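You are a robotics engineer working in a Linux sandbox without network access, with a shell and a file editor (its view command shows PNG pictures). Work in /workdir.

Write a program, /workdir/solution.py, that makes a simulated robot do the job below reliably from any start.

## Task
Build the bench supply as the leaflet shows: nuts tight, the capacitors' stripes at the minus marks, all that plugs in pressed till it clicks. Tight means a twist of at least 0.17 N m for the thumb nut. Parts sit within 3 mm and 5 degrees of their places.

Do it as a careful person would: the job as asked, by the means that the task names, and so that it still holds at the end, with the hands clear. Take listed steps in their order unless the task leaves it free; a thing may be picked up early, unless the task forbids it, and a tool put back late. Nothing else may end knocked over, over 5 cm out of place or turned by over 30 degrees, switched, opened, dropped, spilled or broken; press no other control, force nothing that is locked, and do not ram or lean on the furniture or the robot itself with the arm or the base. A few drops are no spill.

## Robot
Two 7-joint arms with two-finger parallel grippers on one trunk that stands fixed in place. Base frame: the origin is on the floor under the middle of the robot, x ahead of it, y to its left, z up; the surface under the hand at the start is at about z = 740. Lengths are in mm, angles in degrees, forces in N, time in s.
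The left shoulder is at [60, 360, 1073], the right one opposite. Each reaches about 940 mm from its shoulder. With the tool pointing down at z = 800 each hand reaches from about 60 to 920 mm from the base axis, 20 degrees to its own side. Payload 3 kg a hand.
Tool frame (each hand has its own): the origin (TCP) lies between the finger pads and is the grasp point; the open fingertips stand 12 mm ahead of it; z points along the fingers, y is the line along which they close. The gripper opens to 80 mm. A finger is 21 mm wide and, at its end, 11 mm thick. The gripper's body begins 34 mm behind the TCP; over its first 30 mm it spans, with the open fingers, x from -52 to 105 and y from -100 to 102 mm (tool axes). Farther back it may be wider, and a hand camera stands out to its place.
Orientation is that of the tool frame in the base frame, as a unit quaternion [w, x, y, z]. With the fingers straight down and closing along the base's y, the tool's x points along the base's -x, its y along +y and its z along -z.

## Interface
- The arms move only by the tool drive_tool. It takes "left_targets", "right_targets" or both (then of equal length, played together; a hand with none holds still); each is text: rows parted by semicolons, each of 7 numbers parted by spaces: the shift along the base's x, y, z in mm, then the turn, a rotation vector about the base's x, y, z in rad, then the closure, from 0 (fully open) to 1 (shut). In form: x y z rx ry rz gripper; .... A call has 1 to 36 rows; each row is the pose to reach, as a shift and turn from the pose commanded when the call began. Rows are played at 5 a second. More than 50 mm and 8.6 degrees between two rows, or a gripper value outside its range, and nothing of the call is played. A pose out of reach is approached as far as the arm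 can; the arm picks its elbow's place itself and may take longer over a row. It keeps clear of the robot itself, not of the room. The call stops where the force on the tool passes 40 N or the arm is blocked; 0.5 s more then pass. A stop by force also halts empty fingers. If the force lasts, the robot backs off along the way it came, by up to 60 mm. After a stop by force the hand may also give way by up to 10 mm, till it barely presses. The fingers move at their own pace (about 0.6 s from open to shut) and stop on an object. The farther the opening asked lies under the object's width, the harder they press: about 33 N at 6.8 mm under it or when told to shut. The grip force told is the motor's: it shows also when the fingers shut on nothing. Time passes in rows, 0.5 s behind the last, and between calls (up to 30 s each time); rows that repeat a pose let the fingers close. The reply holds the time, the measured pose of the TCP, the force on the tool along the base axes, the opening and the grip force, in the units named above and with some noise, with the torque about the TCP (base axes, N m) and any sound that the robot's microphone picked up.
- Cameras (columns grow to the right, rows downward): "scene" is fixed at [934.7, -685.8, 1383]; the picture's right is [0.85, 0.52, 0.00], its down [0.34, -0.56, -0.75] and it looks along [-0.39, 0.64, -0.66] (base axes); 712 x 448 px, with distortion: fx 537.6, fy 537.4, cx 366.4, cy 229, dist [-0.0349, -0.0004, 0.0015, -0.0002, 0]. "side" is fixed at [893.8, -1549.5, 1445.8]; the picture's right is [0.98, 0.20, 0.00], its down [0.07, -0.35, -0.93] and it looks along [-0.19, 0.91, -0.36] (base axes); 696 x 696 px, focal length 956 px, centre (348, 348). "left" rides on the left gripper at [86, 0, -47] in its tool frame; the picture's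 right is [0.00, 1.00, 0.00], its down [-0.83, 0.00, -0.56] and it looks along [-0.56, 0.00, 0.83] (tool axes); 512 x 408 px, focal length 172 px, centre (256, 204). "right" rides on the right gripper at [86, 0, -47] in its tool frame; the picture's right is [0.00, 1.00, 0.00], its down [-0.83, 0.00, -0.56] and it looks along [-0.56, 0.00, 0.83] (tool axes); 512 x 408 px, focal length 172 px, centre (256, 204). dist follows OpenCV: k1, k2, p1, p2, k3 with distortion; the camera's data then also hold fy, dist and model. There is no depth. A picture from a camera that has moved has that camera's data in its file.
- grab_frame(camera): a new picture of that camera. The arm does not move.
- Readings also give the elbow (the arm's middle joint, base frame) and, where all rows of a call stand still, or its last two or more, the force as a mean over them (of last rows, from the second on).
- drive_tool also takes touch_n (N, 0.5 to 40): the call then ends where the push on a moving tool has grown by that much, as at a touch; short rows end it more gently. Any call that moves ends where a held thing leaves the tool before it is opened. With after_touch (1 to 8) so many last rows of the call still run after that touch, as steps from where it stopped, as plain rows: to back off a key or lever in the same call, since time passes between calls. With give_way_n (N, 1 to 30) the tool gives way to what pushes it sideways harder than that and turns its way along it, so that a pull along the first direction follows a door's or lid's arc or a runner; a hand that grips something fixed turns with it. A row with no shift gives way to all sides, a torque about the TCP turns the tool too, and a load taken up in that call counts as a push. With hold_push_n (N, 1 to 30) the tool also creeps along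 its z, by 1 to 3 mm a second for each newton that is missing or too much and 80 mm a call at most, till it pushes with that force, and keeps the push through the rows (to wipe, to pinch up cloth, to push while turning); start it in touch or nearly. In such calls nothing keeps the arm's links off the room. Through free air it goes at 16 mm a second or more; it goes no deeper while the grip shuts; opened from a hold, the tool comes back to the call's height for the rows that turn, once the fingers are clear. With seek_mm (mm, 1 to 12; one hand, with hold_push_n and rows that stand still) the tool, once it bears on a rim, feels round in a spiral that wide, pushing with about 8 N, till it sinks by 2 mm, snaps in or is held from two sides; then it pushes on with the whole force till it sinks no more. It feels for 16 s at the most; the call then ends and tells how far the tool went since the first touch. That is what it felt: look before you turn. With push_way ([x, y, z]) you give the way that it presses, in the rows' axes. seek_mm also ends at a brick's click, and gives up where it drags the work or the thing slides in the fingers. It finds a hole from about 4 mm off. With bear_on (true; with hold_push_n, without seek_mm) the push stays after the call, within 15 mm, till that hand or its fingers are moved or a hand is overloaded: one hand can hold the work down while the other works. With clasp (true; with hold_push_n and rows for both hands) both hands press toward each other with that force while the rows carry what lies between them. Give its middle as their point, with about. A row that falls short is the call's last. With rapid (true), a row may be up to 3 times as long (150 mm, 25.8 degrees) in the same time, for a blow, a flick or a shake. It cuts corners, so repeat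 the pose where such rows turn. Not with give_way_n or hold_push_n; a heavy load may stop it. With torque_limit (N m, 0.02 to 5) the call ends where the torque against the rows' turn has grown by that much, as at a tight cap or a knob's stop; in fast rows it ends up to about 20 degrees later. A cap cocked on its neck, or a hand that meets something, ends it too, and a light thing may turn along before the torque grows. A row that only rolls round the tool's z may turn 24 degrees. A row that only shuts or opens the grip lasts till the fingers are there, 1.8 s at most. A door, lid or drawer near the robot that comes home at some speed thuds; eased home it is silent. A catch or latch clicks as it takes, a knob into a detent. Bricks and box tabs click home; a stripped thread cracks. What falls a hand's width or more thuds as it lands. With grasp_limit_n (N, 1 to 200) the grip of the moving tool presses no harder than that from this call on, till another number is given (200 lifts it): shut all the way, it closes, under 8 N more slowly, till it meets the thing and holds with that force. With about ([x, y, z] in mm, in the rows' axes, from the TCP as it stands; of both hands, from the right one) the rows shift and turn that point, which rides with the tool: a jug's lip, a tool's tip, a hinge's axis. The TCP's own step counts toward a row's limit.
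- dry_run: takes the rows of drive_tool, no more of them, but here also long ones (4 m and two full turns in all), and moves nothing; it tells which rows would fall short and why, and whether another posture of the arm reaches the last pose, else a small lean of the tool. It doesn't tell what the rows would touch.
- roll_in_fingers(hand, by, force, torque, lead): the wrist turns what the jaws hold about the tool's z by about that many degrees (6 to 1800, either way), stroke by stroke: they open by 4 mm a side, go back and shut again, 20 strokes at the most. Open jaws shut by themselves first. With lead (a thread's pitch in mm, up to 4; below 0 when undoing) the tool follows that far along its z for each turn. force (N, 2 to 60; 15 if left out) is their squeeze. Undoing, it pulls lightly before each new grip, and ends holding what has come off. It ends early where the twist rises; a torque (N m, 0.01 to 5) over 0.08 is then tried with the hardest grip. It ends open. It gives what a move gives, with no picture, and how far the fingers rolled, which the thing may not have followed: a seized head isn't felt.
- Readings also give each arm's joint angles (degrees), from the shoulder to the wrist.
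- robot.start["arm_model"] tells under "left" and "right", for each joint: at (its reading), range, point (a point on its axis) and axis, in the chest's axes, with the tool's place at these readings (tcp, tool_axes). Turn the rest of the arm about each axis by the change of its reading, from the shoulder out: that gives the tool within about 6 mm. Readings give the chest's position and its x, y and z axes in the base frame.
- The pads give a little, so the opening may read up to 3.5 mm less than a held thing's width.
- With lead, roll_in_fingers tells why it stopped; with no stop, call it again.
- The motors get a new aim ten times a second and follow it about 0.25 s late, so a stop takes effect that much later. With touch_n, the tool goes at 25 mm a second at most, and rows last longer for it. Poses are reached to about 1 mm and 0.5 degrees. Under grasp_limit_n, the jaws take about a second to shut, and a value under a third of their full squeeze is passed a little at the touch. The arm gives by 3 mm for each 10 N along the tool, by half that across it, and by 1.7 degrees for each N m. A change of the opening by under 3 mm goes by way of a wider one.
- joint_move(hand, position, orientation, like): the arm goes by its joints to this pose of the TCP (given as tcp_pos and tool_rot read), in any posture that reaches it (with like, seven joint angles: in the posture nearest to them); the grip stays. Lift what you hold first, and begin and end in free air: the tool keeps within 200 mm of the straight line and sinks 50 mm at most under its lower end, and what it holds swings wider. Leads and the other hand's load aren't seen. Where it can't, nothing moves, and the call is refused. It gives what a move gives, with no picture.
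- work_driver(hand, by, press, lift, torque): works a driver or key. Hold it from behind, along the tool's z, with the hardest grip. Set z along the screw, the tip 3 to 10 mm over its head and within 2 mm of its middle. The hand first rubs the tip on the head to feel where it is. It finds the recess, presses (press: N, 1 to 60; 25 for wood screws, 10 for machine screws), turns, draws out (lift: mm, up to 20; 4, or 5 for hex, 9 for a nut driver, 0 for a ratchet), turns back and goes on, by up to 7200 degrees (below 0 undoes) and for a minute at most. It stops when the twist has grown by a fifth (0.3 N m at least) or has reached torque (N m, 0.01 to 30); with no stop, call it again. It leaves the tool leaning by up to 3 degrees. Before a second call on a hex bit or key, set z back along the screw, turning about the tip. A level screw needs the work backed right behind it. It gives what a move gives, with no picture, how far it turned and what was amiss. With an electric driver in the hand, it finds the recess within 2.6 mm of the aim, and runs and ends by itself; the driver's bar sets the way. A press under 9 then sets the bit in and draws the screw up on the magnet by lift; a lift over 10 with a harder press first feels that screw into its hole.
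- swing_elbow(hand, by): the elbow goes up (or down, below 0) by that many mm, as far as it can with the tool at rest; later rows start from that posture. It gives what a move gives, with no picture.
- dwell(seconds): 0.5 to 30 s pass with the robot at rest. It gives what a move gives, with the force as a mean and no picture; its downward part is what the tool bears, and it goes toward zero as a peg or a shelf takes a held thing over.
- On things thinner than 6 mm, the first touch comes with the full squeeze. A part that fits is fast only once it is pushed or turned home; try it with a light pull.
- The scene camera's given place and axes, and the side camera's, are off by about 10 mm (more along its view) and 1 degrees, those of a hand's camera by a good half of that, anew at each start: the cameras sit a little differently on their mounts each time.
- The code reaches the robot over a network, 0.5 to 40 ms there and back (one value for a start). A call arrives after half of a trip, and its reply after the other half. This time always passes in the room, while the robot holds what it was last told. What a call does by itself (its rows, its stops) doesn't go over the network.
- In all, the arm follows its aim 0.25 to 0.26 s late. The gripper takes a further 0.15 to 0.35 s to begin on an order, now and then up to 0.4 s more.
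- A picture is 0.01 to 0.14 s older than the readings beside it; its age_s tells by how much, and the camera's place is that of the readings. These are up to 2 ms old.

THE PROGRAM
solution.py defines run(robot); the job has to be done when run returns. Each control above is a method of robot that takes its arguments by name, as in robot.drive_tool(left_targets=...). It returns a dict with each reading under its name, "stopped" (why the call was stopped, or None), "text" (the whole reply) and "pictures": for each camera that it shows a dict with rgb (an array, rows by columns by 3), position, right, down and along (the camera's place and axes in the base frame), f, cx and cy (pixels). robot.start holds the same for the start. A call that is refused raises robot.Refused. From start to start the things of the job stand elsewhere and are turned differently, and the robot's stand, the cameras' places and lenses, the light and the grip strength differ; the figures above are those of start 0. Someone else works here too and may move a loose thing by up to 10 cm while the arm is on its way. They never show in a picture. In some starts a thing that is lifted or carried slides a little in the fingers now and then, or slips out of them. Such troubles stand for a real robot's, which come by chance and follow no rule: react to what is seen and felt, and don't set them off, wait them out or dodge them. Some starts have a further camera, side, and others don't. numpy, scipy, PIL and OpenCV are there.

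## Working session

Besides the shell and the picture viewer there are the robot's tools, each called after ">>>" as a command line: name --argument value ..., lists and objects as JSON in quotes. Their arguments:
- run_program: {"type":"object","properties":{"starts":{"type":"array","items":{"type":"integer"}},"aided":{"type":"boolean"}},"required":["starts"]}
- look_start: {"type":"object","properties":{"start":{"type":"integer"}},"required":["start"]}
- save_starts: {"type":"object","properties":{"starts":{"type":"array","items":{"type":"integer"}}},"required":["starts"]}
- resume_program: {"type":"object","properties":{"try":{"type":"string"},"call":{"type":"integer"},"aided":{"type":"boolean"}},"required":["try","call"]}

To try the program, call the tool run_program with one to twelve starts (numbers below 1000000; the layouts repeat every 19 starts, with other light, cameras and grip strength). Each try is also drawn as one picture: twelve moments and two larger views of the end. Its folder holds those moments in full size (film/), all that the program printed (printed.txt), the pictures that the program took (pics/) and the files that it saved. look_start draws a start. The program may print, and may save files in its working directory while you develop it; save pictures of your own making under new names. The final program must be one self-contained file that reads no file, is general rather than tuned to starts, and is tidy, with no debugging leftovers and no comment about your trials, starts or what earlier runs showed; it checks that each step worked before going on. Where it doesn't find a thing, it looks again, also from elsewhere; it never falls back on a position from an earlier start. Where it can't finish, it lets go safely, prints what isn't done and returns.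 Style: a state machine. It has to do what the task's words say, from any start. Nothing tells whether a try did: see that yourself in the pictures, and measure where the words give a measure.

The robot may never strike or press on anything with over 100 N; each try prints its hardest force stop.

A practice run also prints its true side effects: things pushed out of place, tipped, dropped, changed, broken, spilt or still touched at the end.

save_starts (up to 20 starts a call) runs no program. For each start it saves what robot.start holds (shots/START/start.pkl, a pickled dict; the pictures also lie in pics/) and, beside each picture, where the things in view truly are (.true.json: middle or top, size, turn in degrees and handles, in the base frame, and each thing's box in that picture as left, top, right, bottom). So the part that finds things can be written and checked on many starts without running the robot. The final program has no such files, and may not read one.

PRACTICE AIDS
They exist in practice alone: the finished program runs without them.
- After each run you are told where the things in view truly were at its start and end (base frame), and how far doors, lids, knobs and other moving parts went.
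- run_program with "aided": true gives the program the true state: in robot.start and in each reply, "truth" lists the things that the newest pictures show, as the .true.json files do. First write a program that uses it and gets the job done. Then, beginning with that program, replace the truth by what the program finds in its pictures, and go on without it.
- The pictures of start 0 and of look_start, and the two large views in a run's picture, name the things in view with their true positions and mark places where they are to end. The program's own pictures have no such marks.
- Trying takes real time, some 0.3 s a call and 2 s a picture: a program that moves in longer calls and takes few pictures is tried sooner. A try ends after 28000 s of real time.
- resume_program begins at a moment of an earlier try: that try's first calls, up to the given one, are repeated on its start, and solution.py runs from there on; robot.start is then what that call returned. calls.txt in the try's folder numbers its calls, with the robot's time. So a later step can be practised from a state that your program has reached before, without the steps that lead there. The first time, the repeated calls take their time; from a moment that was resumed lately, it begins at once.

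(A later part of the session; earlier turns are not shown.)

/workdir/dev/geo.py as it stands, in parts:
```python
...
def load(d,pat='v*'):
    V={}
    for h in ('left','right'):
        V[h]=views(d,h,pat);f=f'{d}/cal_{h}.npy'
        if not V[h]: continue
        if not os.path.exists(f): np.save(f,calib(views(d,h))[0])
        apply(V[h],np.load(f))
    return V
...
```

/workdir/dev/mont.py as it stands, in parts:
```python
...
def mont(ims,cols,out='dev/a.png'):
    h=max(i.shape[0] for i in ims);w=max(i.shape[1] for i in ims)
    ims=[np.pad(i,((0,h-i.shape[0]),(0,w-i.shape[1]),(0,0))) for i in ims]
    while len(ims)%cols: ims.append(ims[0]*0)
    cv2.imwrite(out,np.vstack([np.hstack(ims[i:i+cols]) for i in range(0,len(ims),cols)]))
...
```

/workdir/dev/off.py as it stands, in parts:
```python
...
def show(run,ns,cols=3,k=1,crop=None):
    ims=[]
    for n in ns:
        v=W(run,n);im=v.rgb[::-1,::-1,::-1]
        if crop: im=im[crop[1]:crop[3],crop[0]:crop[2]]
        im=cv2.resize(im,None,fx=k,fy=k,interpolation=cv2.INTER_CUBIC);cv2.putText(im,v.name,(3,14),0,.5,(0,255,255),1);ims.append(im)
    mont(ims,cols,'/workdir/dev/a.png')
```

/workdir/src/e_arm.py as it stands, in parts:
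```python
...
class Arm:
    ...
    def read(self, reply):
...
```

```bash
cd /workdir; cat src/e_arm.py dev/hook.py dev/xl.py dev/mk.py dev/off.py dev/lg.sh
```

```text
# ---------------------------------------------------------------- an arm

CAMERA = np.array([86.0, 0.0, -47.0])
FINGERTIP = 12.0
MOST_ROWS = 36


class Arm:
    """One arm with its hand and camera. Every move is worked out from the measured pose."""

    def __init__(self, robot, side):
        self.robot, self.side = robot, side
        self.mount = np.eye(4)
        self.shoulder = np.array([60.0, 360.0 if side == "left" else -360.0, 1073.0])
        self.read(robot.start)
        self.closure = float(np.clip(1 - self.opening / 80, 0, 1))

    def read(self, reply):
        w, x, y, z = reply[self.side + "_tool_rot"]
        self.pose = shift(*reply[self.side + "_tcp_pos"])
        self.pose[:3, :3] = Rotation.from_quat([x, y, z, w]).as_matrix()
        self.opening = reply[self.side + "_opening"]
        self.force = np.array(reply[self.side + "_wrist_force"])
        self.joints = np.array(reply[self.side + "_joint angles"])
        self.text, self.stopped = reply.get("text", ""), reply.get("stopped")

    def spare_reach(self, pose):
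        """How much farther the arm could stretch at this pose of the tool."""
        way = pose[:3, 3] - 207 * pose[:3, 2] - self.shoulder
        along = way @ pose[:3, 2]
        return 719 - math.hypot(np.linalg.norm(way - along * pose[:3, 2]) - 88, along)

    def drive(self, poses, **options):
        """Plays the poses as rows; tells whether they ran to their end."""
        for first in range(0, len(poses), MOST_ROWS):
            rows = [[*(pose[:3, 3] - self.pose[:3, 3]), *twist(self.pose, pose), self.closure]
                    for pose in poses[first:first + MOST_ROWS]]
            text = "; ".join(" ".join(f"{value:.4f}" for value in row) for row in rows)
            self.read(self.robot.drive_tool(**{self.side + "_targets": text}, **options))
            if self.stopped or "out of reach" in self.text:
                return False
        return True

    def glide(self, *goals, stride=30.0, **options):
        """Goes through the goals in straight lines, easing in and out of each."""
        poses, start = [], self.pose
        for goal in goals:
            count = math.ceil(1.5 * max(distance(start, goal) / stride, angle(start, goal) / 7.5, 0.1))
            shares = np.arange(1, count + 1) / count
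            poses += [between(start, goal, s * s * (3 - 2 * s)) for s in shares]
            start = goal
        return self.drive(poses, **options)

    def set_opening(self, opening):
        self.closure = float(np.clip(1 - opening / 80, 0, 1))
        self.drive([self.pose] * 2)

    def look(self):
        picture = self.robot.grab_frame(camera=self.side)["pictures"][self.side]
        return View(picture, self.pose, self.opening, self.mount)


import pickle, time, os
def log(*a): print(*a,file=open('log.txt','a'))
def fmt(T): return '[%.1f %.1f %.1f | yaw %.1f tilt %.1f]'%(T[0,3],T[1,3],T[2,3]-TABLE,yaw_of(T if T[2,2]>0 else T@turn('y',180)),tilt_of(T if T[2,2]>0 else T@turn('y',180)))
import re
class Spy:
    def __init__(s,r): s.r=r;s.start=r.start;s.Refused=r.Refused;s.n=0;s.truth=r.start.get('truth')
    def __getattr__(s,k):
        f=getattr(s.r,k)
        def g(**kw):
            rep=f(**kw)
            if k!='dry_run': s.n+=1
            if rep.get('truth'): s.truth=rep['truth']
            if k=='grab_frame': return rep
            h=kw.get('hand') or ('left' if 'left_targets' in kw else 'right' if 'right_targets' in kw else None)
            o={a:b for a,b in kw.items() if not a.endswith('targets') and a!='hand'}
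            ex=[l for l in rep['text'].split('\n') if not re.match(r'(time|left|right|chest)[ _:]',l)]
            rows=kw.get(f'{h}_targets','').split(';')
            if h and 'time' in rep:
                p=rep[h+'_tcp_pos'];log('   #%d t=%.0f %s %s n=%d last=%s %s -> %.1f %.1f %.1f F%s M%s op %.1f g %.0f %s'%(s.n,rep['time'],k[:5],h[0],len(rows),[round(float(v),1) for v in rows[-1].split()[:3]],o or '',p[0],p[1],p[2]-TABLE,rep[h+'_wrist_force'],rep[h+'_moment'],rep[h+'_opening'],rep[h+'_grasp_force'],' / '.join(ex)))
            else: log('   #%d'%s.n,k,o,' / '.join(ex))
            return rep
        return g
_look=Arm.look;_cnt=[0]
def _look2(self):
    v=_look(self);_cnt[0]+=1;v.name='w%03d_%s'%(_cnt[0],self.side)
    pickle.dump(dict(rgb=v.rgb,told=v.told,tool=v.tool,opening=v.opening,pose=v.pose,f=v.focal),open(v.name+'.pkl','wb'));log('   look',v.name);return v
Arm.look=_look2
def overlay(v,things,name=None,others=(),k=4):
    px=np.vstack([edge_pixels(v,t.kind,t.pose,[o for o in list(things)+list(others) if o is not t])[1] for t in things])
    if not len(px): return
    lo=np.maximum(px.min(0)-14,0).astype(int);hi=(px.max(0)+14).astype(int);k=min(500/(hi-lo)[0],400/(hi-lo)[1])
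    im=cv2.resize(v.rgb[lo[1]:hi[1],lo[0]:hi[0],::-1],None,fx=k,fy=k,interpolation=cv2.INTER_CUBIC)
    for a in px: cv2.circle(im,tuple(((a-lo+.5)*k-.5).round().astype(int).tolist()),1,(255,0,255),-1)
    im=im[::-1,::-1].copy()
    if name: cv2.putText(im,name,(3,14),0,.5,(0,255,255),1);cv2.imwrite('o_%s.png'%name,im)
    return im
def B(u,w,z): return np.array([(u+w)*.70711,(w-u)*.70711,z])
TR={'supply chassis':('CHASSIS',0),'ring transformer':('RING',0),'clamp disc':('DISC',0),'board spacer':('SPACER',0),'regulator board':('BOARD',12),'cooling fan':('FAN',0),'thumb nut':('NUT',0),'smoothing capacitor':('CAPACITOR',11),'square rectifier':('RECTIFIER',11),'cube relay':('RELAY',32),'fuse carrier':('FUSE',32),'heat sink':('SINK',32)}
def from_truth(tr): return [Thing(globals()[TR[t['name']][0]],placed(*t['centre'][:2],TABLE+TR[t['name']][1],t['yaw'])) for t in tr if t['name'] in TR]
PARK={'left':shift(350,400,1050)@pointing_down(0),'right':shift(500,-450,1050)@pointing_down(0)}
def campose(u,w,z,yaw,lean=0):
    R=pointing_down(45+yaw,lean);return shift(*(B(u,w,z)-R[:3,:3]@CAMERA))@R
def restore(robot):
    K={v.name:v for v in globals().values() if isinstance(v,Kind)}
    L=Arm(robot,'left');R=Arm(robot,'right');L.mount=STATE['mounts']['left'];R.mount=STATE['mounts']['right']
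    return L,R,[Thing(K[n],p) for n,p in STATE['things']]
class X:
    def __init__(s,robot):
        s.robot=Spy(robot);s.L,s.R,s.T=restore(s.robot);s.k=0
    def get(s,k,i=0): return [t for t in s.T if t.kind is k][i]
    def others(s,t): return [x for x in s.T if x is not t]
    def save(s,name):
        pickle.dump(dict(mounts={'left':s.L.mount,'right':s.R.mount},things=[(t.kind.name,t.pose) for t in s.T]),open('st_%s.pkl'%name,'wb'));log('SAVED',name,'call',s.robot.n)
    def travel(s,a,G,z=130,**k):
        h0=a.pose.copy();h0[2,3]=max(h0[2,3],TABLE+z);h1=G.copy();h1[2,3]=max(h1[2,3],TABLE+z)
        y0,y1=[wrap(yaw_of(h@turn('y',180))+75)-75 for h in(h0,h1)]
        mid=[]
        if abs(y1-y0)>150: mid=[shift(*(h0[:3,3]+h1[:3,3])/2)@pointing_down((y0+y1)/2)]
        if not a.glide(h0,*mid,h1,G,stride=40,**k): log('TRAVEL FAILED',a.text)
    def refit(s,t,vs,**k):
        fr=(20,20,.01,.01,.01,20 if t.kind.period and t.kind is not CAPACITOR else .01)
        p,q=fit(t.kind,t.pose,vs,s.others(t),**{'freedom':fr,**k});log('refit',t.kind.name,fmt(t.pose),'->',fmt(p),round(q,2));t.pose=p;return q
    def pick(s,a,t,grasp,width):
        G=t.pose@grasp;a.closure=1-min(80,width+14)/80
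        s.travel(a,raised(G,45));v=a.look();s.refit(t,[v]);G=t.pose@grasp
        a.glide(raised(G,12));a.glide(raised(G,4),stride=4,touch_n=5);a.glide(G,stride=3,touch_n=5);log('at grasp err',(inverse(G)@a.pose)[:3,3].round(1))
        before=a.pose;a.set_opening(0);a.drive([a.pose]*2)
        held=inverse(a.pose)@t.pose;held[1,3]=(inverse(grasp))[1,3]
        a.glide(raised(a.pose,10),stride=5);a.glide(raised(a.pose,30));s.held=held;s.t=t;s.a=a
        s.inhand()
    def inhand(s):
        a,t=s.a,s.t;v=a.look();t.pose=a.pose@s.held;s.k+=1
        p,q=fit(t.kind,t.pose,[v],s.others(t),freedom=(3,1,.01,.01,.01,2 if t.kind.period and t.kind is not CAPACITOR else .01),axes=shift(*t.pose[:3,3])@turn('z',yaw_of(a.pose@turn('y',180))))
        p2,q2=fit(t.kind,t.pose,[v],s.others(t),freedom=(5,1,5,.01,10,2),axes=a.pose)
        D=inverse(a.pose)@p2@inverse(s.held)
        log('inhand',t.kind.name,(inverse(a.pose)@p-s.held)[:3,3].round(2),round(q,2),'free',(inverse(a.pose)@p2-s.held)[:3,3].round(2),np.degrees(twist(np.eye(4),D)).round(1),round(q2,2))
        overlay(v,[Thing(t.kind,p)],'%02d_%s'%(s.k,t.kind.name[:5]));return v
    def hover(s,base,seat,entry,z=130):
        a,t=s.a,s.t;s.base,s.seat=base,seat
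        s.travel(a,raised(s.goal(),entry+25),z);v=s.inhand();s.refit(base,[v])
        a.glide(raised(s.goal(),entry+8),stride=6)
        for d in(4,1.5):
            a.glide(raised(s.goal(),entry+d),stride=2,touch_n=4);s.err('above')
    def goal(s): return s.base.pose@s.seat@inverse(s.held)
    def err(s,name):
        e=inverse(s.base.pose@s.seat)@s.a.pose@s.held;log(name,'err',e[:3,3].round(1),np.degrees(twist(np.eye(4),e)).round(1));return e[2,3]
    def down(s,force,over=2,stride=2):
        s.a.glide(raised(s.goal(),-over),stride=stride,touch_n=force);return s.err('down %s'%force)
    def release(s,extra=10):
        a,t=s.a,s.t;a.look();t.pose=a.pose@s.held;a.set_opening(a.opening+extra);a.glide(raised(a.pose,10),stride=5);a.glide(raised(a.pose,35));v=a.look()
        p,q=fit(t.kind,t.pose,[v],s.others(t),freedom=(5,5,5,.01,.01,3));log('placed',t.kind.name,(inverse(s.base.pose@s.seat)@p)[:3,3].round(1),round(q,2));t.pose=s.base.pose@s.seat;s.k+=1;overlay(v,[t],'%02d_set'%s.k,s.T)
    def press(s,forces=(8,14,20,28,36)):
        for f in forces:
            e=s.down(f,over=f*.3+3,stride=1.5)
            if 'click' in s.a.text: log('CLICK at',f);return True
        return False
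    def plug(s,a,t,grasp,width,base,seat,entry,seek=3):
        s.pick(a,t,grasp,width);s.hover(base,seat,entry)
        if s.down(4)>entry-2:
            a.drive([a.pose]*3,hold_push_n=8,seek_mm=seek,push_way=[0,0,-1]);s.err('seek')
        if 'click' not in a.text: s.press()
        s.release();s.save(t.kind.name)
import sys,glob,base64,zlib
s=''.join(open(f).read() for f in sorted(glob.glob('/workdir/src/*.py')))
for a in sys.argv[1:]:
    if a.endswith('.pkl'): s+='\nimport base64,zlib,pickle\nSTATE=pickle.loads(zlib.decompress(base64.b64decode(%r)))\n'%base64.b64encode(zlib.compress(open(a,'rb').read()))
    else: s+='\n'+open(f'/workdir/dev/{a}.py').read()
open('/workdir/solution.py','w').write(s.rstrip()+'\n')
import glob,sys,os,json
sys.path.insert(0,'/workdir/dev')
for _f in sorted(glob.glob('/workdir/src/*.py')): exec(compile(open(_f).read(),_f,'exec'))
exec(open('/workdir/dev/hook.py').read())
from mont import mont
def loadview(f,mount=None):
    d=pickle.load(open(f,'rb'))
    if 'told' in d:
        T=d['told'];v=View(dict(rgb=d['rgb'],f=d['f'],cx=256,cy=204,position=T[:3,3],right=T[:3,0],down=T[:3,1],along=T[:3,2]),d['tool'],d['opening'],inverse(T)@d['pose'] if mount is None else mount)
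    else:
        w,x,y,z=d['rot'];T=shift(*d['tcp']);T[:3,:3]=Rotation.from_quat([x,y,z,w]).as_matrix();v=View(d,T,d.get('opening') or 80,mount)
    v.name=os.path.basename(f)[:-4];return v
def oldviews(d):
    V={}
    for h in('left','right'):
        x=np.load(f'{d}/cal_{h}.npy');V[h]=[loadview(f,shift(*x[:3])@spin(x[3:])) for f in sorted(glob.glob(f'{d}/v*_{h}.pkl'))]
    return V
def W(run,n,mount=None): return loadview(glob.glob(f'/workdir/runs/{run}/w{n:03d}_*.pkl')[0],mount)
def show(run,ns,cols=3,k=1,crop=None):
    ims=[]
    for n in ns:
        v=W(run,n);im=v.rgb[::-1,::-1,::-1]
        if crop: im=im[crop[1]:crop[3],crop[0]:crop[2]]
        im=cv2.resize(im,None,fx=k,fy=k,interpolation=cv2.INTER_CUBIC);cv2.putText(im,v.name,(3,14),0,.5,(0,255,255),1);ims.append(im)
    mont(ims,cols,'/workdir/dev/a.png')
#!/bin/bash
# compact log view
sed -e 's/stopped in row \([0-9]*\) ([a-z]* hand): the force on the tool changed by as much as was asked; the commanded pose now lies on the row.s line, as far along as the tool got/TOUCH@\1/' -e 's/(the readings are from after the stop); the commanded pose is now the measured one//' -e "s/'//g" "$@" | grep -v '^   look'
```

```bash
cd /workdir; cat dev/x1.py dev/x5.py dev/leaf.py dev/mont.py; ls runs; ls shots; ls runs/005_start3 | head -50; cat shots/3/pics/000_scene.true.json | head -c 2500
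```

```text
LV=[(260,290,1000,0,0),(230,300,890,0,0),(280,420,900,0,0),(330,300,930,0,25),(400,470,960,0,-25),(470,440,930,0,0),(470,300,930,0,0),(330,380,930,-90,0),(330,480,930,-120,0),(200,400,930,-60,0)]
RV=[(700,300,1000,0,0),(720,250,920,0,0),(690,390,930,0,8),(640,300,950,0,25),(540,400,960,0,-15),(500,330,930,0,0),(600,330,930,60,0),(660,430,930,-90,0),(660,470,930,-130,0),(700,430,930,-50,15)]
PARK={'left':shift(350,400,1050)@pointing_down(0),'right':shift(500,-450,1050)@pointing_down(0)}
def campose(u,w,z,yaw,lean=0):
    R=pointing_down(45+yaw,lean);return shift(*(B(u,w,z)-R[:3,:3]@CAMERA))@R
def run(robot):
    robot=Spy(robot);L=Arm(robot,'left');R=Arm(robot,'right');S={}
    R.glide(PARK['right'],stride=45)
    for a,VV in((L,LV),(R,RV)):
        V=[]
        for c in VV: a.glide(campose(*c),stride=45);V.append(a.look())
        a.mount,pts=calibrate(V)
        for v in V: v.remount(a.mount)
        S[a.side]=(a.mount,[v.name for v in V],pts);a.glide(PARK[a.side],stride=45)
    S['truth']=robot.truth
    pickle.dump(S,open('state.pkl','wb'));log('SURVEY DONE')
    for a in (L,R):
        T=shift(*B(480,270,800))@pointing_down(45)
        a.glide(raised(T,100),T);a.set_opening(0);a.look()
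        a.glide(raised(T,-42));a.look()
        for i in range(2):
            a.glide(raised(a.pose,-12),touch_n=3,stride=2);a.look();a.glide(raised(a.pose,5))
        a.glide(raised(T,100));a.set_opening(80)
        if a is L:
            T=shift(*B(420,600,850))@pointing_down(45,30);a.set_opening(0);a.glide(raised(T,50),T);a.look()
            a.glide(shift(*B(0,70,0))@T,touch_n=3,stride=4);log('leaflet',fmt(a.pose),(a.pose[0,3]+a.pose[1,3])*.7071);a.look();a.glide(T,raised(T,80));a.set_opening(80)
        a.glide(PARK[a.side],stride=45)
def run(robot):
    x=X(robot);L=x.L;R=x.R;C=x.get(CHASSIS);cy=yaw_of(C.pose)
    def drop(entry):
        if x.down(4)>entry-4 and x.down(10)>entry-4:
            L.drive([L.pose]*3,hold_push_n=10,seek_mm=4);x.err('seek')
    for i in (0,1):
        t=x.get(SPACER,i);t.pose=placed(*t.pose[:3,3],cy+(-90 if i==0 else 0))
        x.pick(L,t,shift(z=15)@pointing_down(90),14);x.hover(C,placed(*SHORT_STUDS[i],9),33);drop(33);x.release()
    t=x.get(RING);t.pose=placed(*t.pose[:3,3],cy)
    x.pick(L,t,shift(z=31)@pointing_down(90),58)
    x.hover(C,placed(*TALL_STUD,10),60);x.down(8,stride=4);x.release()
    t=x.get(DISC);t.pose=placed(*t.pose[:3,3],cy)
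    x.pick(L,t,shift(z=17)@pointing_down(90),17);x.hover(C,placed(*TALL_STUD,40),30);drop(30);x.release()
    Bd=x.get(BOARD)
    x.pick(L,Bd,shift(-78,-22,15.5)@pointing_down(90),20);x.hover(C,placed(-37,-43,23),19);drop(19);x.release()
    for i,(at,z) in enumerate([(TALL_STUD,52),(SHORT_STUDS[0],25),(SHORT_STUDS[1],25)]):
        t=x.get(NUT,i);t.pose=placed(*t.pose[:3,3],cy)
        x.pick(L,t,shift(z=22)@pointing_down(90),24);x.hover(C,placed(*at,z),17);drop(17)
        G=shift(*L.pose[:3,3])@pointing_down(45);L.glide(G)
        for k in range(12):
            n=12;L.closure=1;L.drive([L.pose]*2,grasp_limit_n=12)
            try: ok=L.drive([L.pose@shift(z=j*22/360)@turn('z',22*j) for j in range(1,n+1)],torque_limit=0.1)
            except robot.Refused as e:
                log('REFUSED',e);ok=L.drive([L.pose@shift(z=j*22/360)@turn('z',22*j) for j in range(1,n+1)],torque_limit=0.1,rapid=True)
            x.err('stroke')
            if not ok: break
            p=L.pose[:3,3].copy();L.set_opening(32);G=shift(G[0,3],G[1,3],G[2,3]-.7)@pointing_down(45)
            L.drive([G@turn('z',22*j) for j in range(n-1,-1,-1)],rapid=True)
        L.look();L.drive([L.pose]*2,grasp_limit_n=200)
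        for tq in ((.15,.25) if i<2 else (.15,.25,.35,.5,.7)):
            L.drive([L.pose@turn('z',2*j) for j in range(1,16)],torque_limit=tq);x.err('tighten %s'%tq);L.drive([L.pose]*5)
        if i==0:
            L.read(x.robot.roll_in_fingers(hand='left',by=360,force=15,torque=0.22,lead=1.0));x.err('roll')
        x.release(8 if i else 0);x.refit(C,[L.look()]);Bd.pose=C.pose@placed(-37,-43,23)
    x.travel(L,PARK['left']);x.save('nuts')
    v=None
    for i in(0,1):
        x.plug(R,x.get(CAPACITOR,i),shift(z=27)@pointing_down(0),22,Bd,placed(SOCKETS[1+i],0,10),7)
    x.plug(R,x.get(RELAY),shift(z=17)@pointing_down(0),26,Bd,placed(SOCKETS[3],0,10),7)
    x.plug(R,x.get(RECTIFIER),shift(z=15)@pointing_down(0),22,Bd,placed(SOCKETS[0],0,10),7)
    x.plug(R,x.get(SINK),shift(z=36)@pointing_down(0),50,C,placed(*SINK_SEAT,17),7)
    t=x.get(FUSE);t.pose=placed(*t.pose[:3,3],cy)
    x.plug(R,t,shift(z=14.5)@pointing_down(0),17,C,placed(*FUSE_HOLDER,43),27)
    x.plug(R,x.get(FAN),shift(0,-4,39)@pointing_down(-90,-28),12,C,placed(*FAN_SLOT,9),13)
    P=x.get(PANEL)
    x.travel(R,PARK['right'])
    x.plug(L,P,shift(0,60.3,47)@pointing_down(0),23,C,placed(101,0,9),8)
    x.travel(L,PARK['left'])
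    x.plug(R,x.get(METER),shift(0,0,29)@pointing_down(-90,-25),43,P,placed(*WINDOW,27),16)
    for k,at in((RED_KNOB,SHAFTS[0]),(BLUE_KNOB,SHAFTS[1])):
        t=x.get(k);t.pose=placed(*t.pose[:3,3],-60)
        x.plug(R,t,shift(0,0,18)@pointing_down(-90,-35),20,P,placed(*at,46,-20),10)
    x.travel(R,campose(480,330,940,0));R.look();x.travel(R,campose(560,300,880,0,20));R.look()
import sys;sys.path.insert(0,'dev')
from geo import *
rng=np.random.default_rng(0)
for s in (3,4,7,8,10,13,15,17,18):
    Ps=[]
    for h in('left','right'):
        x,P=calib(views(f'runs/005_start{s}',h));Ps.append(P)
        t=P[(abs(P[:,2]-740)<4)];hh,e=np.histogram(t[:,2],np.arange(736,744.1,.5));print('  ',h,'table',len(t),np.median(t[:,2]).round(2),hh)
    P=np.vstack(Ps);Q=np.c_[(P[:,0]-P[:,1])*.7071,(P[:,0]+P[:,1])*.7071,P[:,2]-740]
    Q=Q[(Q[:,2]>15)&(Q[:,2]<300)&(Q[:,1]>560)&(Q[:,1]<900)&(Q[:,0]<850)]
    best=None
    for i in range(500):
        a=Q[rng.choice(len(Q),3,False)];A=np.c_[a[:,0]-500,a[:,2],np.ones(3)]
        c=np.linalg.lstsq(A,a[:,1],rcond=None)[0];r=abs(np.c_[Q[:,0]-500,Q[:,2],np.ones(len(Q))]@c-Q[:,1])<2
        if best is None or r.sum()>best.sum(): best=r
    q=Q[best];c=np.linalg.lstsq(np.c_[q[:,0]-500,q[:,2],np.ones(len(q))],q[:,1],rcond=None)[0]
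    print(s,'leaflet',best.sum(),len(Q),c.round(3),'u',np.percentile(q[:,0],[.5,99.5]).round(),'z',np.percentile(q[:,2],[.5,99.5]).round())
import sys,pickle,cv2,numpy as np,glob
def load(f):
    return pickle.load(open(f,'rb'))
def mont(ims,cols,out='dev/a.png'):
    h=max(i.shape[0] for i in ims);w=max(i.shape[1] for i in ims)
    ims=[np.pad(i,((0,h-i.shape[0]),(0,w-i.shape[1]),(0,0))) for i in ims]
    while len(ims)%cols: ims.append(ims[0]*0)
    cv2.imwrite(out,np.vstack([np.hstack(ims[i:i+cols]) for i in range(0,len(ims),cols)]))
if __name__=='__main__':
    cols=int(sys.argv[1]);k=float(sys.argv[2]);ims=[]
    for f in sys.argv[3:]:
        im=load(f)['rgb'][::-1,::-1,::-1].copy() if f.endswith('pkl') else cv2.imread(f)
        im=cv2.resize(im,None,fx=k,fy=k,interpolation=cv2.INTER_CUBIC)
        cv2.putText(im,f.split('/')[-1][:-4],(5,20),0,.6,(0,255,255),2);ims.append(im)
    mont(ims,cols)
002_start1
003_start0
004_start0
004_start1
004_start2
005_start10
005_start13
005_start15
005_start17
005_start18
005_start3
005_start4
005_start7
005_start8
006_start8
007_start1
007_start15
008_start1
009_start1
010_start1
011_start1
012_start1
013_start1
0
1
10
11
12
13
14
15
16
17
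18
2
3
4
5
6
7
8
9
cal_left.npy
cal_right.npy
calls.txt
film
film.png
log.txt
pics
printed.txt
solution.py
v01_left.pkl
v02_left.pkl
v03_left.pkl
v04_left.pkl
v05_left.pkl
v06_left.pkl
v07_left.pkl
v08_left.pkl
v09_left.pkl
v10_left.pkl
v11_right.pkl
v12_right.pkl
v13_right.pkl
v14_right.pkl
v15_right.pkl
v16_right.pkl
v17_right.pkl
v18_right.pkl
v19_right.pkl
v20_right.pkl
{"time_s": 0.0, "things": [{"name": "supply chassis", "centre": [579.0, -76.0, 774.0], "size": [270.0, 160.0, 69.0], "yaw": -41.0, "tilt": 0, "foot_top_z": [740.0, 809.0], "box": [274, 192, 406, 315]}, {"name": "ring transformer", "centre": [364.0, 109.0, 755.0], "size": [58.0, 58.0, 30.0], "yaw": -41.0, "tilt": 0, "foot_top_z": [740.0, 770.0], "box": [384, 153, 409, 176]}, {"name": "clamp disc", "centre": [391.0, 23.0, 746.0], "size": [44.0, 44.0, 12.0], "yaw": -54.0, "tilt": 0, "foot_top_z": [740.0, 752.0], "box": [356, 176, 375, 189]}, {"name": "board spacer", "centre": [463.0, 215.0, 747.0], "size": [14.0, 14.0, 14.0], "yaw": -27.0, "tilt": 0, "foot_top_z": [740.0, 754.0], "box": [451, 181, 457, 190]}, {"name": "board spacer", "centre": [524.0, 148.0, 747.0], "size": [14.0, 14.0, 14.0], "yaw": -60.0, "tilt": 0, "foot_top_z": [740.0, 754.0], "box": [433, 205, 440, 214]}, {"name": "regulator board", "centre": [576.0, 187.0, 757.0], "size": [186.0, 56.0, 11.0], "yaw": -45.0, "tilt": 0, "foot_top_z": [752.0, 763.0], "box": [434, 189, 490, 255]}, {"name": "cooling fan", "centre": [806.0, -100.0, 760.0], "size": [12.0, 41.0, 41.0], "yaw": -44.0, "tilt": 0, "foot_top_z": [740.0, 781.0], "box": [352, 332, 377, 360]}, {"name": "thumb nut", "centre": [408.0, 184.0, 748.0], "size": [24.0, 24.0, 16.0], "yaw": -41.0, "tilt": 0, "foot_top_z": [740.0, 756.0], "box": [427, 166, 438, 177]}, {"name": "thumb nut", "centre":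 [457.0, 122.0, 748.0], "size": [24.0, 24.0, 16.0], "yaw": -65.0, "tilt": 0, "foot_top_z": [740.0, 756.0], "box": [410, 185, 421, 195]}, {"name": "thumb nut", "centre": [451.0, 67.0, 748.0], "size": [24.0, 24.0, 16.0], "yaw": -43.0, "tilt": 0, "foot_top_z": [740.0, 756.0], "box": [386, 187, 397, 198]}, {"name": "smoothing capacitor", "centre": [732.0, -286.0, 765.0], "size": [22.0, 22.0, 42.0], "yaw": -45.0, "tilt": 0, "foot_top_z": [744.0, 786.0], "box": [239, 322, 255, 343]}, {"name": "smoothing capacitor", "centre": [770.0, -325.0, 765.0], "size": [22.0, 22.0, 42.0], "yaw": -45.0, "tilt": 0, "foot_top_z": [744.0, 786.0], "box": [216, 347, 234, 369]}, {"name": "square rectifier", "centre": [694.0, -248.0, 755.0], "size": [20.0, 22.0, 20.0], "yaw": -45.0, "tilt": 0, "foot_top_z": [744.0, 765.0], "box": [258, 304, 275, 320]}, {"name": "cube relay", "centre": [750.0, -192.0, 780.0], "size": [20.0, 26.0, 28.0], "yaw": -45.0, "tilt": 0, "foot_top_z": [765.0, 794.0], "box": [292, 313, 313, 335]}, {"name": "fuse carrier", "centre": [786.0, -228.0, 765.0], "
```

View /workdir/start0/pics/000_scene.png

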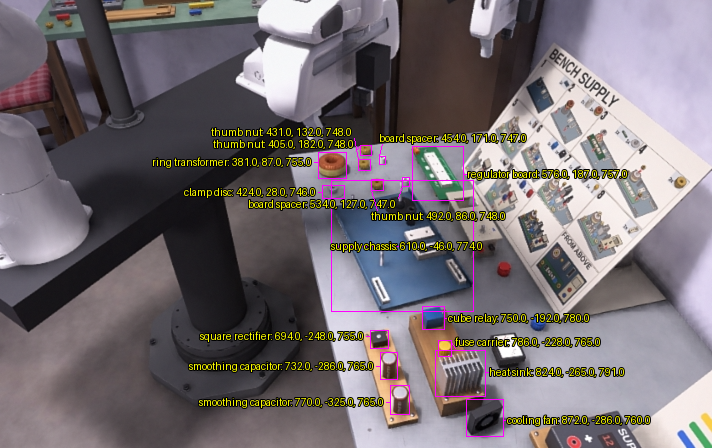

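```bash
cd /workdir; ls runs/008_start1 | head -80; cat > /tmp/a.py <<'E'
exec(open('/workdir/dev/off.py').read())
show('008_start1',range(1,21),cols=4,k=0.9)
E
python3 /tmp/a.py; ls dev/*.png pics
```

```text
calls.txt
film
film.png
log.txt
pics
printed.txt
solution.py
state.pkl
w001_left.pkl
w002_left.pkl
w003_left.pkl
w004_left.pkl
w005_left.pkl
w006_left.pkl
w007_left.pkl
w008_left.pkl
w009_left.pkl
w010_left.pkl
w011_right.pkl
w012_right.pkl
w013_right.pkl
w014_right.pkl
w015_right.pkl
w016_right.pkl
w017_right.pkl
w018_right.pkl
w019_right.pkl
w020_right.pkl
w021_left.pkl
w022_left.pkl
w023_left.pkl
w024_left.pkl
w025_left.pkl
w026_left.pkl
w027_right.pkl
w028_right.pkl
w029_right.pkl
w030_right.pkl
dev/a.png
dev/b.png
dev/m1.png
dev/m2.png

pics:
```

View /workdir/dev/a.png

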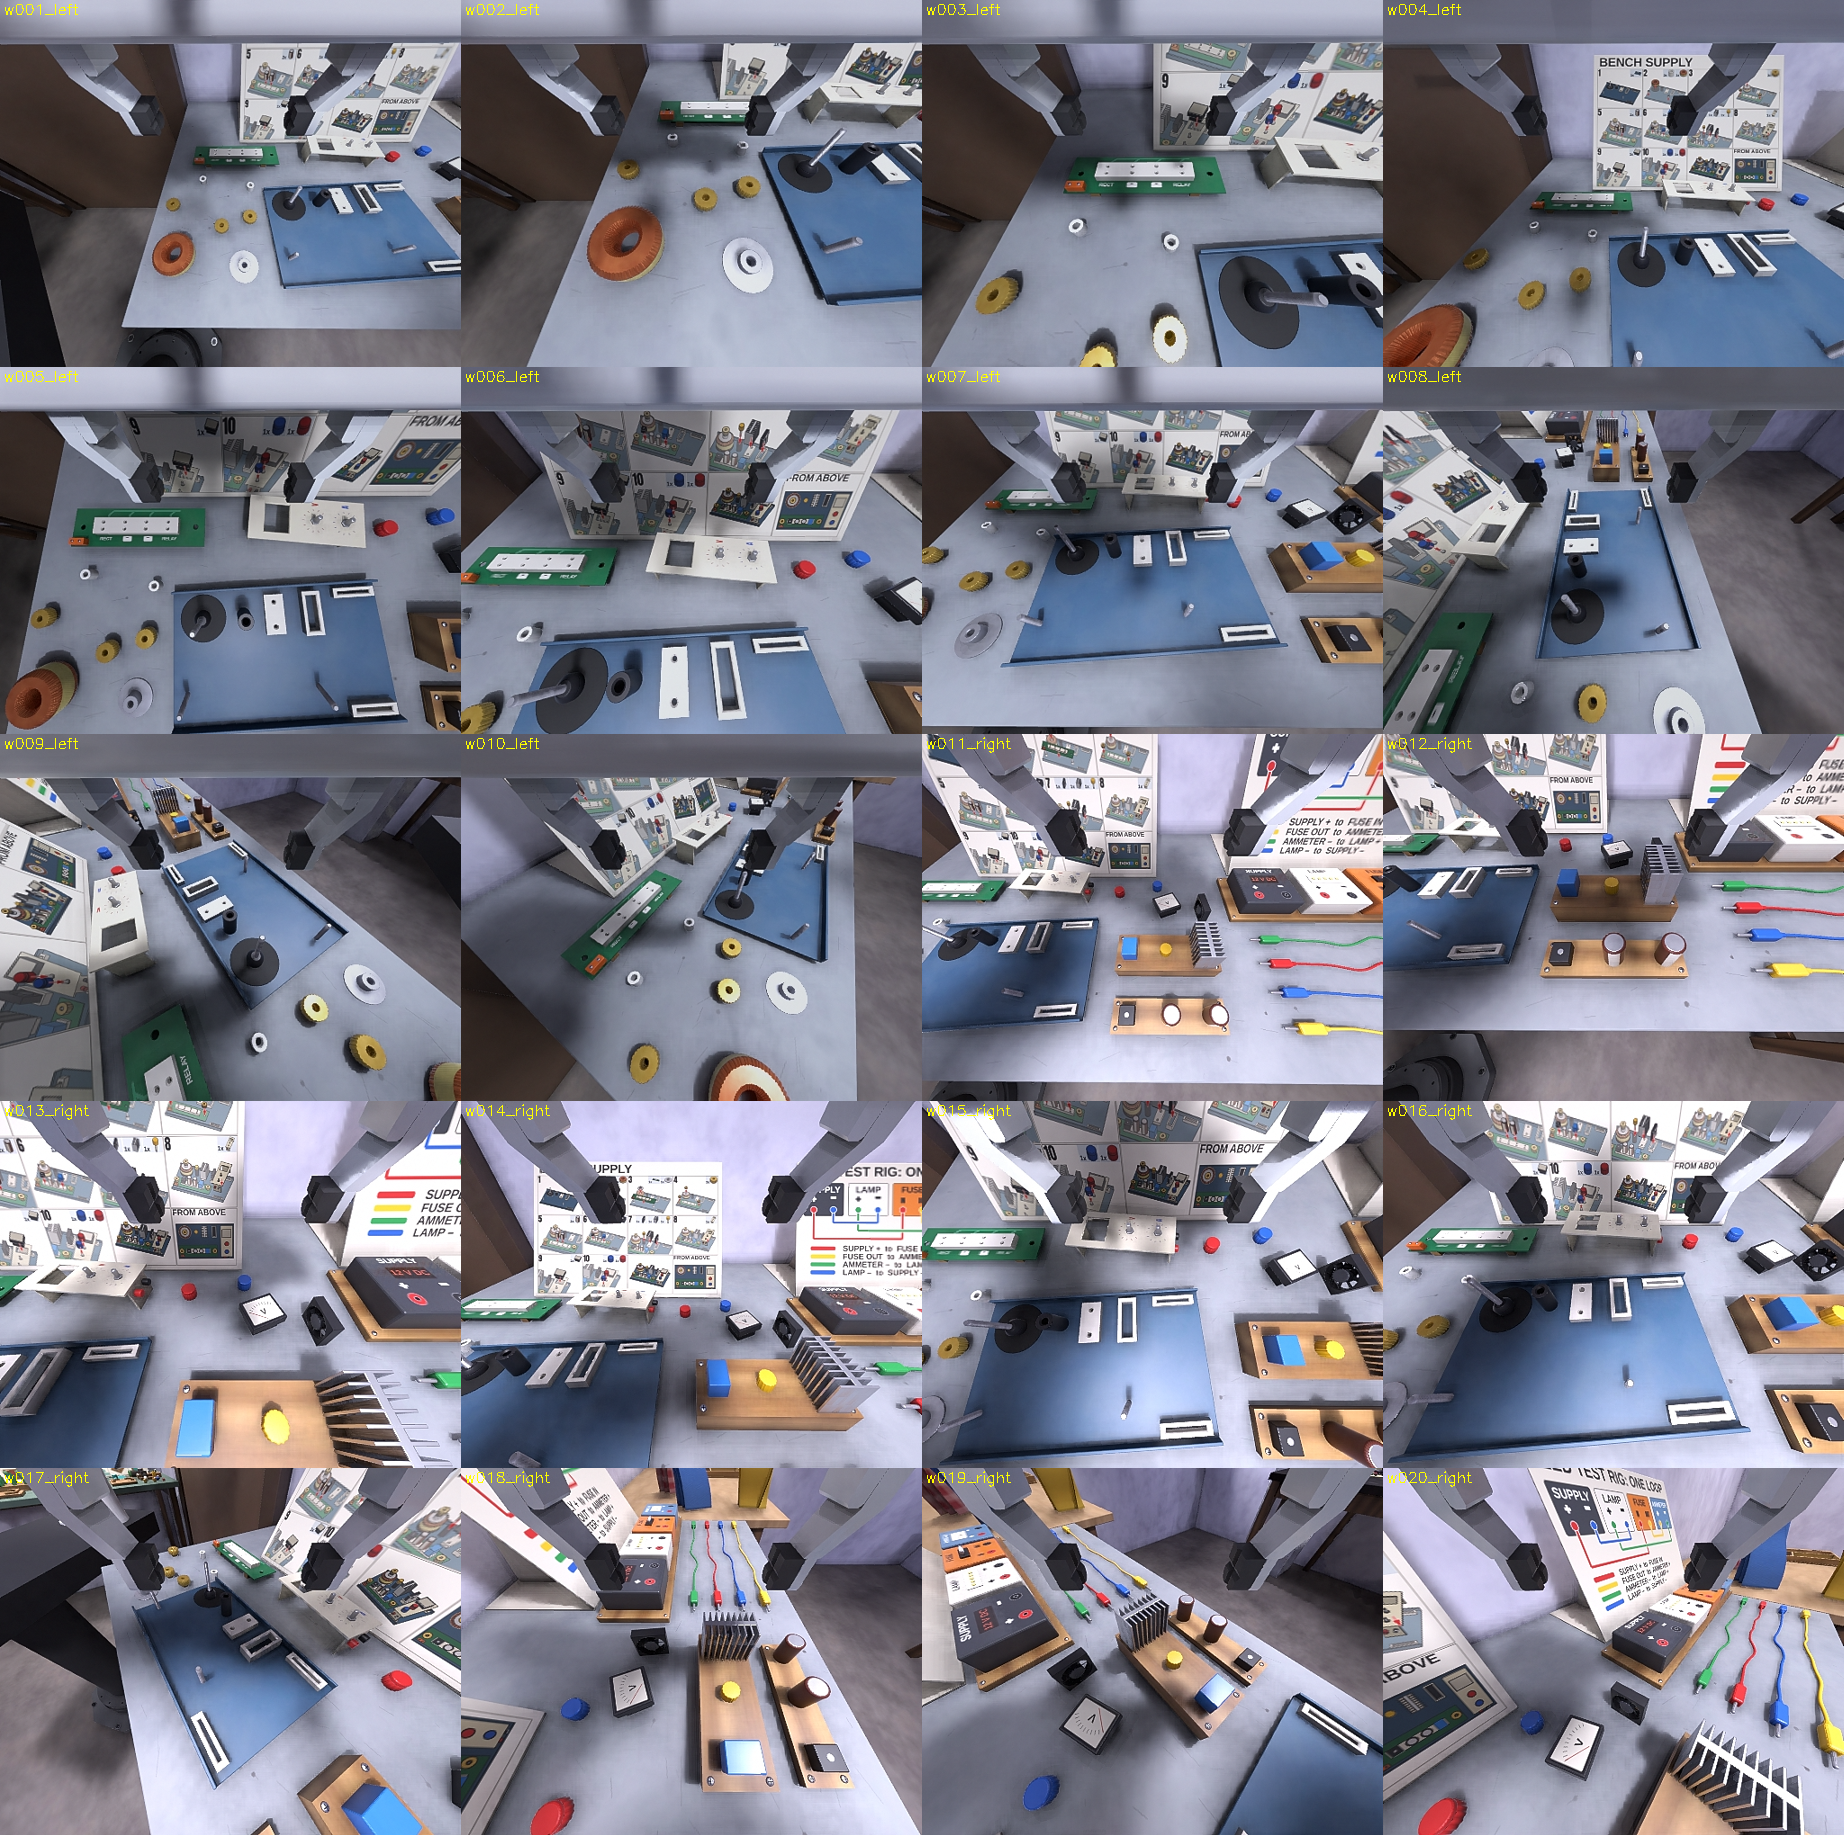

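```bash
cd /workdir; cat runs/013_start1/printed.txt | tail -20; ls runs/013_start1 | grep -v pkl | head -30; python3 - <<'E'
import pickle,numpy as np
d=pickle.load(open('shots/3/start.pkl','rb'))
print(d.keys())
print(d['arm_model'])
for s in range(19):
    d=pickle.load(open(f'shots/{s}/start.pkl','rb'))
    print(s,d['left_tcp_pos'],d['left_tool_rot'],d['right_tcp_pos'],d['right_tool_rot'],d['right_joint angles'],list(d['pictures']))
E
```

```text
calls.txt
film
film.png
log.txt
o_01_space.png
o_02_space.png
o_03_set.png
o_04_space.png
o_05_space.png
o_06_set.png
o_07_trans.png
o_08_trans.png
o_09_set.png
o_10_clamp.png
o_11_clamp.png
o_12_set.png
o_13_board.png
o_14_board.png
o_15_set.png
o_16_thumb.png
o_17_thumb.png
o_18_set.png
o_19_thumb.png
o_20_thumb.png
o_21_set.png
o_22_thumb.png
o_23_thumb.png
o_24_set.png
o_25_capac.png
o_26_capac.png
dict_keys(['stopped', 'text', 'time', 'left_tcp_pos', 'left_tool_rot', 'left_wrist_force', 'left_moment', 'left_opening', 'left_grasp_force', 'left_joint angles', 'left_elbow', 'right_tcp_pos', 'right_tool_rot', 'right_wrist_force', 'right_moment', 'right_opening', 'right_grasp_force', 'right_joint angles', 'right_elbow', 'chest position', 'chest axes', 'pictures', 'arm_model'])
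{'left': {'at': [14.71, 1.61, 5.99, 127.65, -0.22, 50.75, 20.83], 'range': [[-164.0, 164.0], [-99.0, 99.0], [-164.0, 164.0], [6.0, 174.0], [-164.0, 164.0], [-33.0, 179.0], [-209.0, 119.0]], 'point': [[60.0, 360.0, 0.0], [60.0, 360.0, 0.0], [68.6, 357.8, 315.9], [145.7, 328.6, 313.6], [472.5, 204.6, 134.5], [472.5, 204.6, 134.5], [554.8, 173.3, 27.5]], 'axis': [[0.0, 0.0, -1.0], [0.2538, 0.9672, 0.0], [-0.0271, 0.0071, -0.9996], [0.3534, 0.9355, -0.0029], [-0.7238, 0.2754, 0.6327], [0.3557, 0.9346, 0.0], [0.0, 0.0, 1.0]], 'slides': [False, False, False, False, False, False, False], 'tcp': [554.8, 173.3, -72.5], 'tool_axes': [[-1.0, 0.0, 0.0], [0.0, 1.0, 0.0], [0.0, 0.0, -1.0]]}, 'right': {'at': [4.79, 1.79, 1.52, 127.9, -0.07, 50.31, 6.36], 'range': [[-164.0, 164.0], [-99.0, 99.0], [-164.0, 164.0], [6.0, 174.0], [-164.0, 164.0], [-33.0, 179.0], [-209.0, 119.0]], 'point': [[60.0, -360.0, 0.0], [60.0, -360.0, 0.0], [69.8, -359.2, 315.8], [151.8, -350.1, 313.3], [497.8, -311.6, 131.5], [497.8, -311.6, 131.5], [585.3, -301.9, 24.5]], 'axis': [[0.0, 0.0, 1.0], [-0.0835, 0.9965, 0.0], [0.0311, 0.0026, 0.9995], [-0.11, 0.9939, 0.0008], [0.7648, 0.0852, -0.6386], [-0.1107, 0.9939, -0.0001], [0.0, -0.0001, -1.0]], 'slides': [False, False, False, False, False, False, False], 'tcp': [585.3, -301.9, -75.5], 'tool_axes': [[-1.0, 0.0, 0.0], [0.0, 1.0, -0.0001], [0.0, -0.0001, -1.0]]}}
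0 [639.1, 245.9, 1023.5] [0.0, 0.0, 1.0, 0.0] [621.1, -221.4, 1091.8] [0.0, 0.0, 1.0, 0.0] [9.0, 4.3, 5.0, 110.0, -0.4, 65.7, 14.2] ['scene', 'right', 'left', 'side']
1 [487.9, 241.5, 991.5] [0.0, 0.0, 1.0, 0.0] [494.6, -202.2, 1045.0] [0.0, 0.0, 1.0, 0.0] [12.8, -12.9, 6.9, 137.0, 1.9, 55.9, 18.5] ['scene', 'right', 'left', 'side']
2 [507.9, 213.2, 1053.0] [-0.001, 0.001, 1.0, 0.0] [562.9, -244.9, 1080.8] [0.0, 0.0, 1.0, 0.0] [7.3, -5.8, 5.5, 123.8, 0.6, 62.0, 12.4] ['scene', 'right', 'left', 'side']
3 [554.7, 173.3, 1000.4] [0.0, 0.0, 1.0, 0.0] [585.2, -301.8, 997.6] [0.0, 0.0, 1.0, 0.0] [4.8, 1.8, 1.5, 127.9, -0.1, 50.3, 6.4] ['scene', 'right', 'left', 'side']
4 [644.6, 189.9, 1055.5] [0.0, 0.0, 1.0, 0.0] [521.7, -193.9, 1047.3] [0.0, 0.0, 1.0, 0.0] [14.1, -8.1, 5.5, 131.6, 0.9, 56.5, 19.1] ['scene', 'right', 'left', 'side']
5 [584.5, 249.7, 1062.2] [0.0, 0.0, 1.0, 0.0] [598.4, -334.4, 1031.8] [0.0, 0.0, 1.0, 0.0] [3.6, 0.9, -0.9, 123.5, 0.0, 55.6, 2.7] ['scene', 'right', 'left', 'side']
6 [525.3, 186.5, 1051.9] [0.0, 0.001, 1.0, 0.0] [534.5, -187.3, 1086.4] [0.0, 0.0, 1.0, 0.0] [14.2, -8.0, 5.6, 125.4, 0.9, 62.5, 19.3] ['scene', 'right', 'left', 'side']
7 [567.2, 238.8, 1042.1] [0.0, 0.0, 1.0, 0.0] [605.7, -215.0, 1011.7] [0.0, 0.0, 1.0, 0.0] [9.7, 6.5, 5.4, 119.6, -0.8, 54.0, 15.4] ['scene', 'right', 'left', 'side']
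8 [618.5, 245.7, 1059.0] [0.0, 0.0, 1.0, 0.0] [534.3, -809.0, 995.6] [0.0, 0.0, 1.0, 0.0] [-41.1, 22.1, -2.6, 99.7, 1.2, 58.2, -44.2] ['scene', 'right', 'left', 'side']
9 [607.0, 176.0, 1074.0] [0.0, 0.0, 1.0, 0.0] [511.9, -215.9, 1038.2] [0.0, 0.0, 1.0, 0.0] [12.2, -10.3, 5.4, 135.4, 1.2, 54.9, 16.8] ['scene', 'right', 'left', 'side']
10 [514.9, 167.6, 1010.3] [0.0, 0.0, 1.0, 0.0] [571.7, -237.3, 1039.6] [0.0, 0.0, 1.0, 0.0] [8.2, -1.8, 5.3, 125.5, 0.2, 56.3, 13.3] ['scene', 'right', 'left', 'side']
11 [585.1, 200.6, 1093.4] [0.0, 0.0, 1.0, 0.0] [485.4, -203.2, 1048.1] [0.0, 0.0, 1.0, 0.0] [11.2, -14.8, 8.7, 138.3, 2.7, 56.3, 18.2] ['scene', 'right', 'left', 'side']
12 [485.9, 251.2, 1092.2] [0.0, 0.0, 1.0, 0.0] [540.4, -274.6, 1036.8] [0.0, 0.0, 1.0, 0.0] [5.6, -7.9, 4.4, 133.0, 0.7, 54.9, 9.5] ['scene', 'right', 'left', 'side']
13 [580.2, 239.8, 1089.9] [0.0, 0.0, 1.0, 0.0] [562.4, -183.2, 1036.5] [0.0, 0.0, 1.0, 0.0] [15.3, -0.5, 4.0, 124.4, 0.0, 56.0, 19.3] ['scene', 'right', 'left', 'side']
14 [531.4, 175.7, 989.3] [0.0, 0.0, 1.0, 0.0] [471.4, -241.7, 1015.5] [0.0, 0.0, 1.0, 0.0] [8.3, -16.6, 7.7, 145.4, 2.8, 51.1, 13.9] ['scene', 'right', 'left', 'side']
15 [497.3, 158.2, 991.5] [0.0, 0.0, 1.0, 0.0] [528.2, -815.2, 996.9] [0.0, 0.0, 1.0, 0.0] [-42.0, 22.0, -2.5, 99.6, 1.1, 58.4, -44.9] ['scene', 'right', 'left', 'side']
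16 [628.2, 183.8, 1008.4] [0.0, 0.0, 1.0, 0.0] [528.5, -815.0, 1001.7] [0.0, 0.0, 1.0, 0.0] [-42.1, 21.7, -2.4, 99.3, 1.0, 59.0, -44.8] ['scene', 'right', 'left', 'side']
17 [615.6, 249.9, 1045.0] [0.0, 0.0, 1.0, 0.0] [615.4, -234.3, 1053.4] [0.0, 0.0, 1.0, 0.0] [8.2, 4.6, 4.6, 115.4, -0.4, 60.0, 13.1] ['scene', 'right', 'left', 'side']
18 [651.8, 250.9, 1033.6] [0.0, 0.0, 1.0, 0.0] [606.3, -267.3, 1074.0] [0.0, 0.0, 1.0, 0.0] [5.6, 1.0, 4.0, 116.8, -0.1, 62.2, 9.7] ['scene', 'right', 'left', 'side']
```

```bash
cd /workdir; cat > /tmp/a.py <<'E'
exec(open('/workdir/dev/off.py').read())
ims=[]
for s in (0,2,5,8,11,15):
    d=pickle.load(open(f'shots/{s}/start.pkl','rb'))
    for h in('left','right'): ims.append(d['pictures'][h]['rgb'][::-1,::-1,::-1].copy())
mont(ims,4)
E
python3 /tmp/a.py
```

```text
(no output)
```

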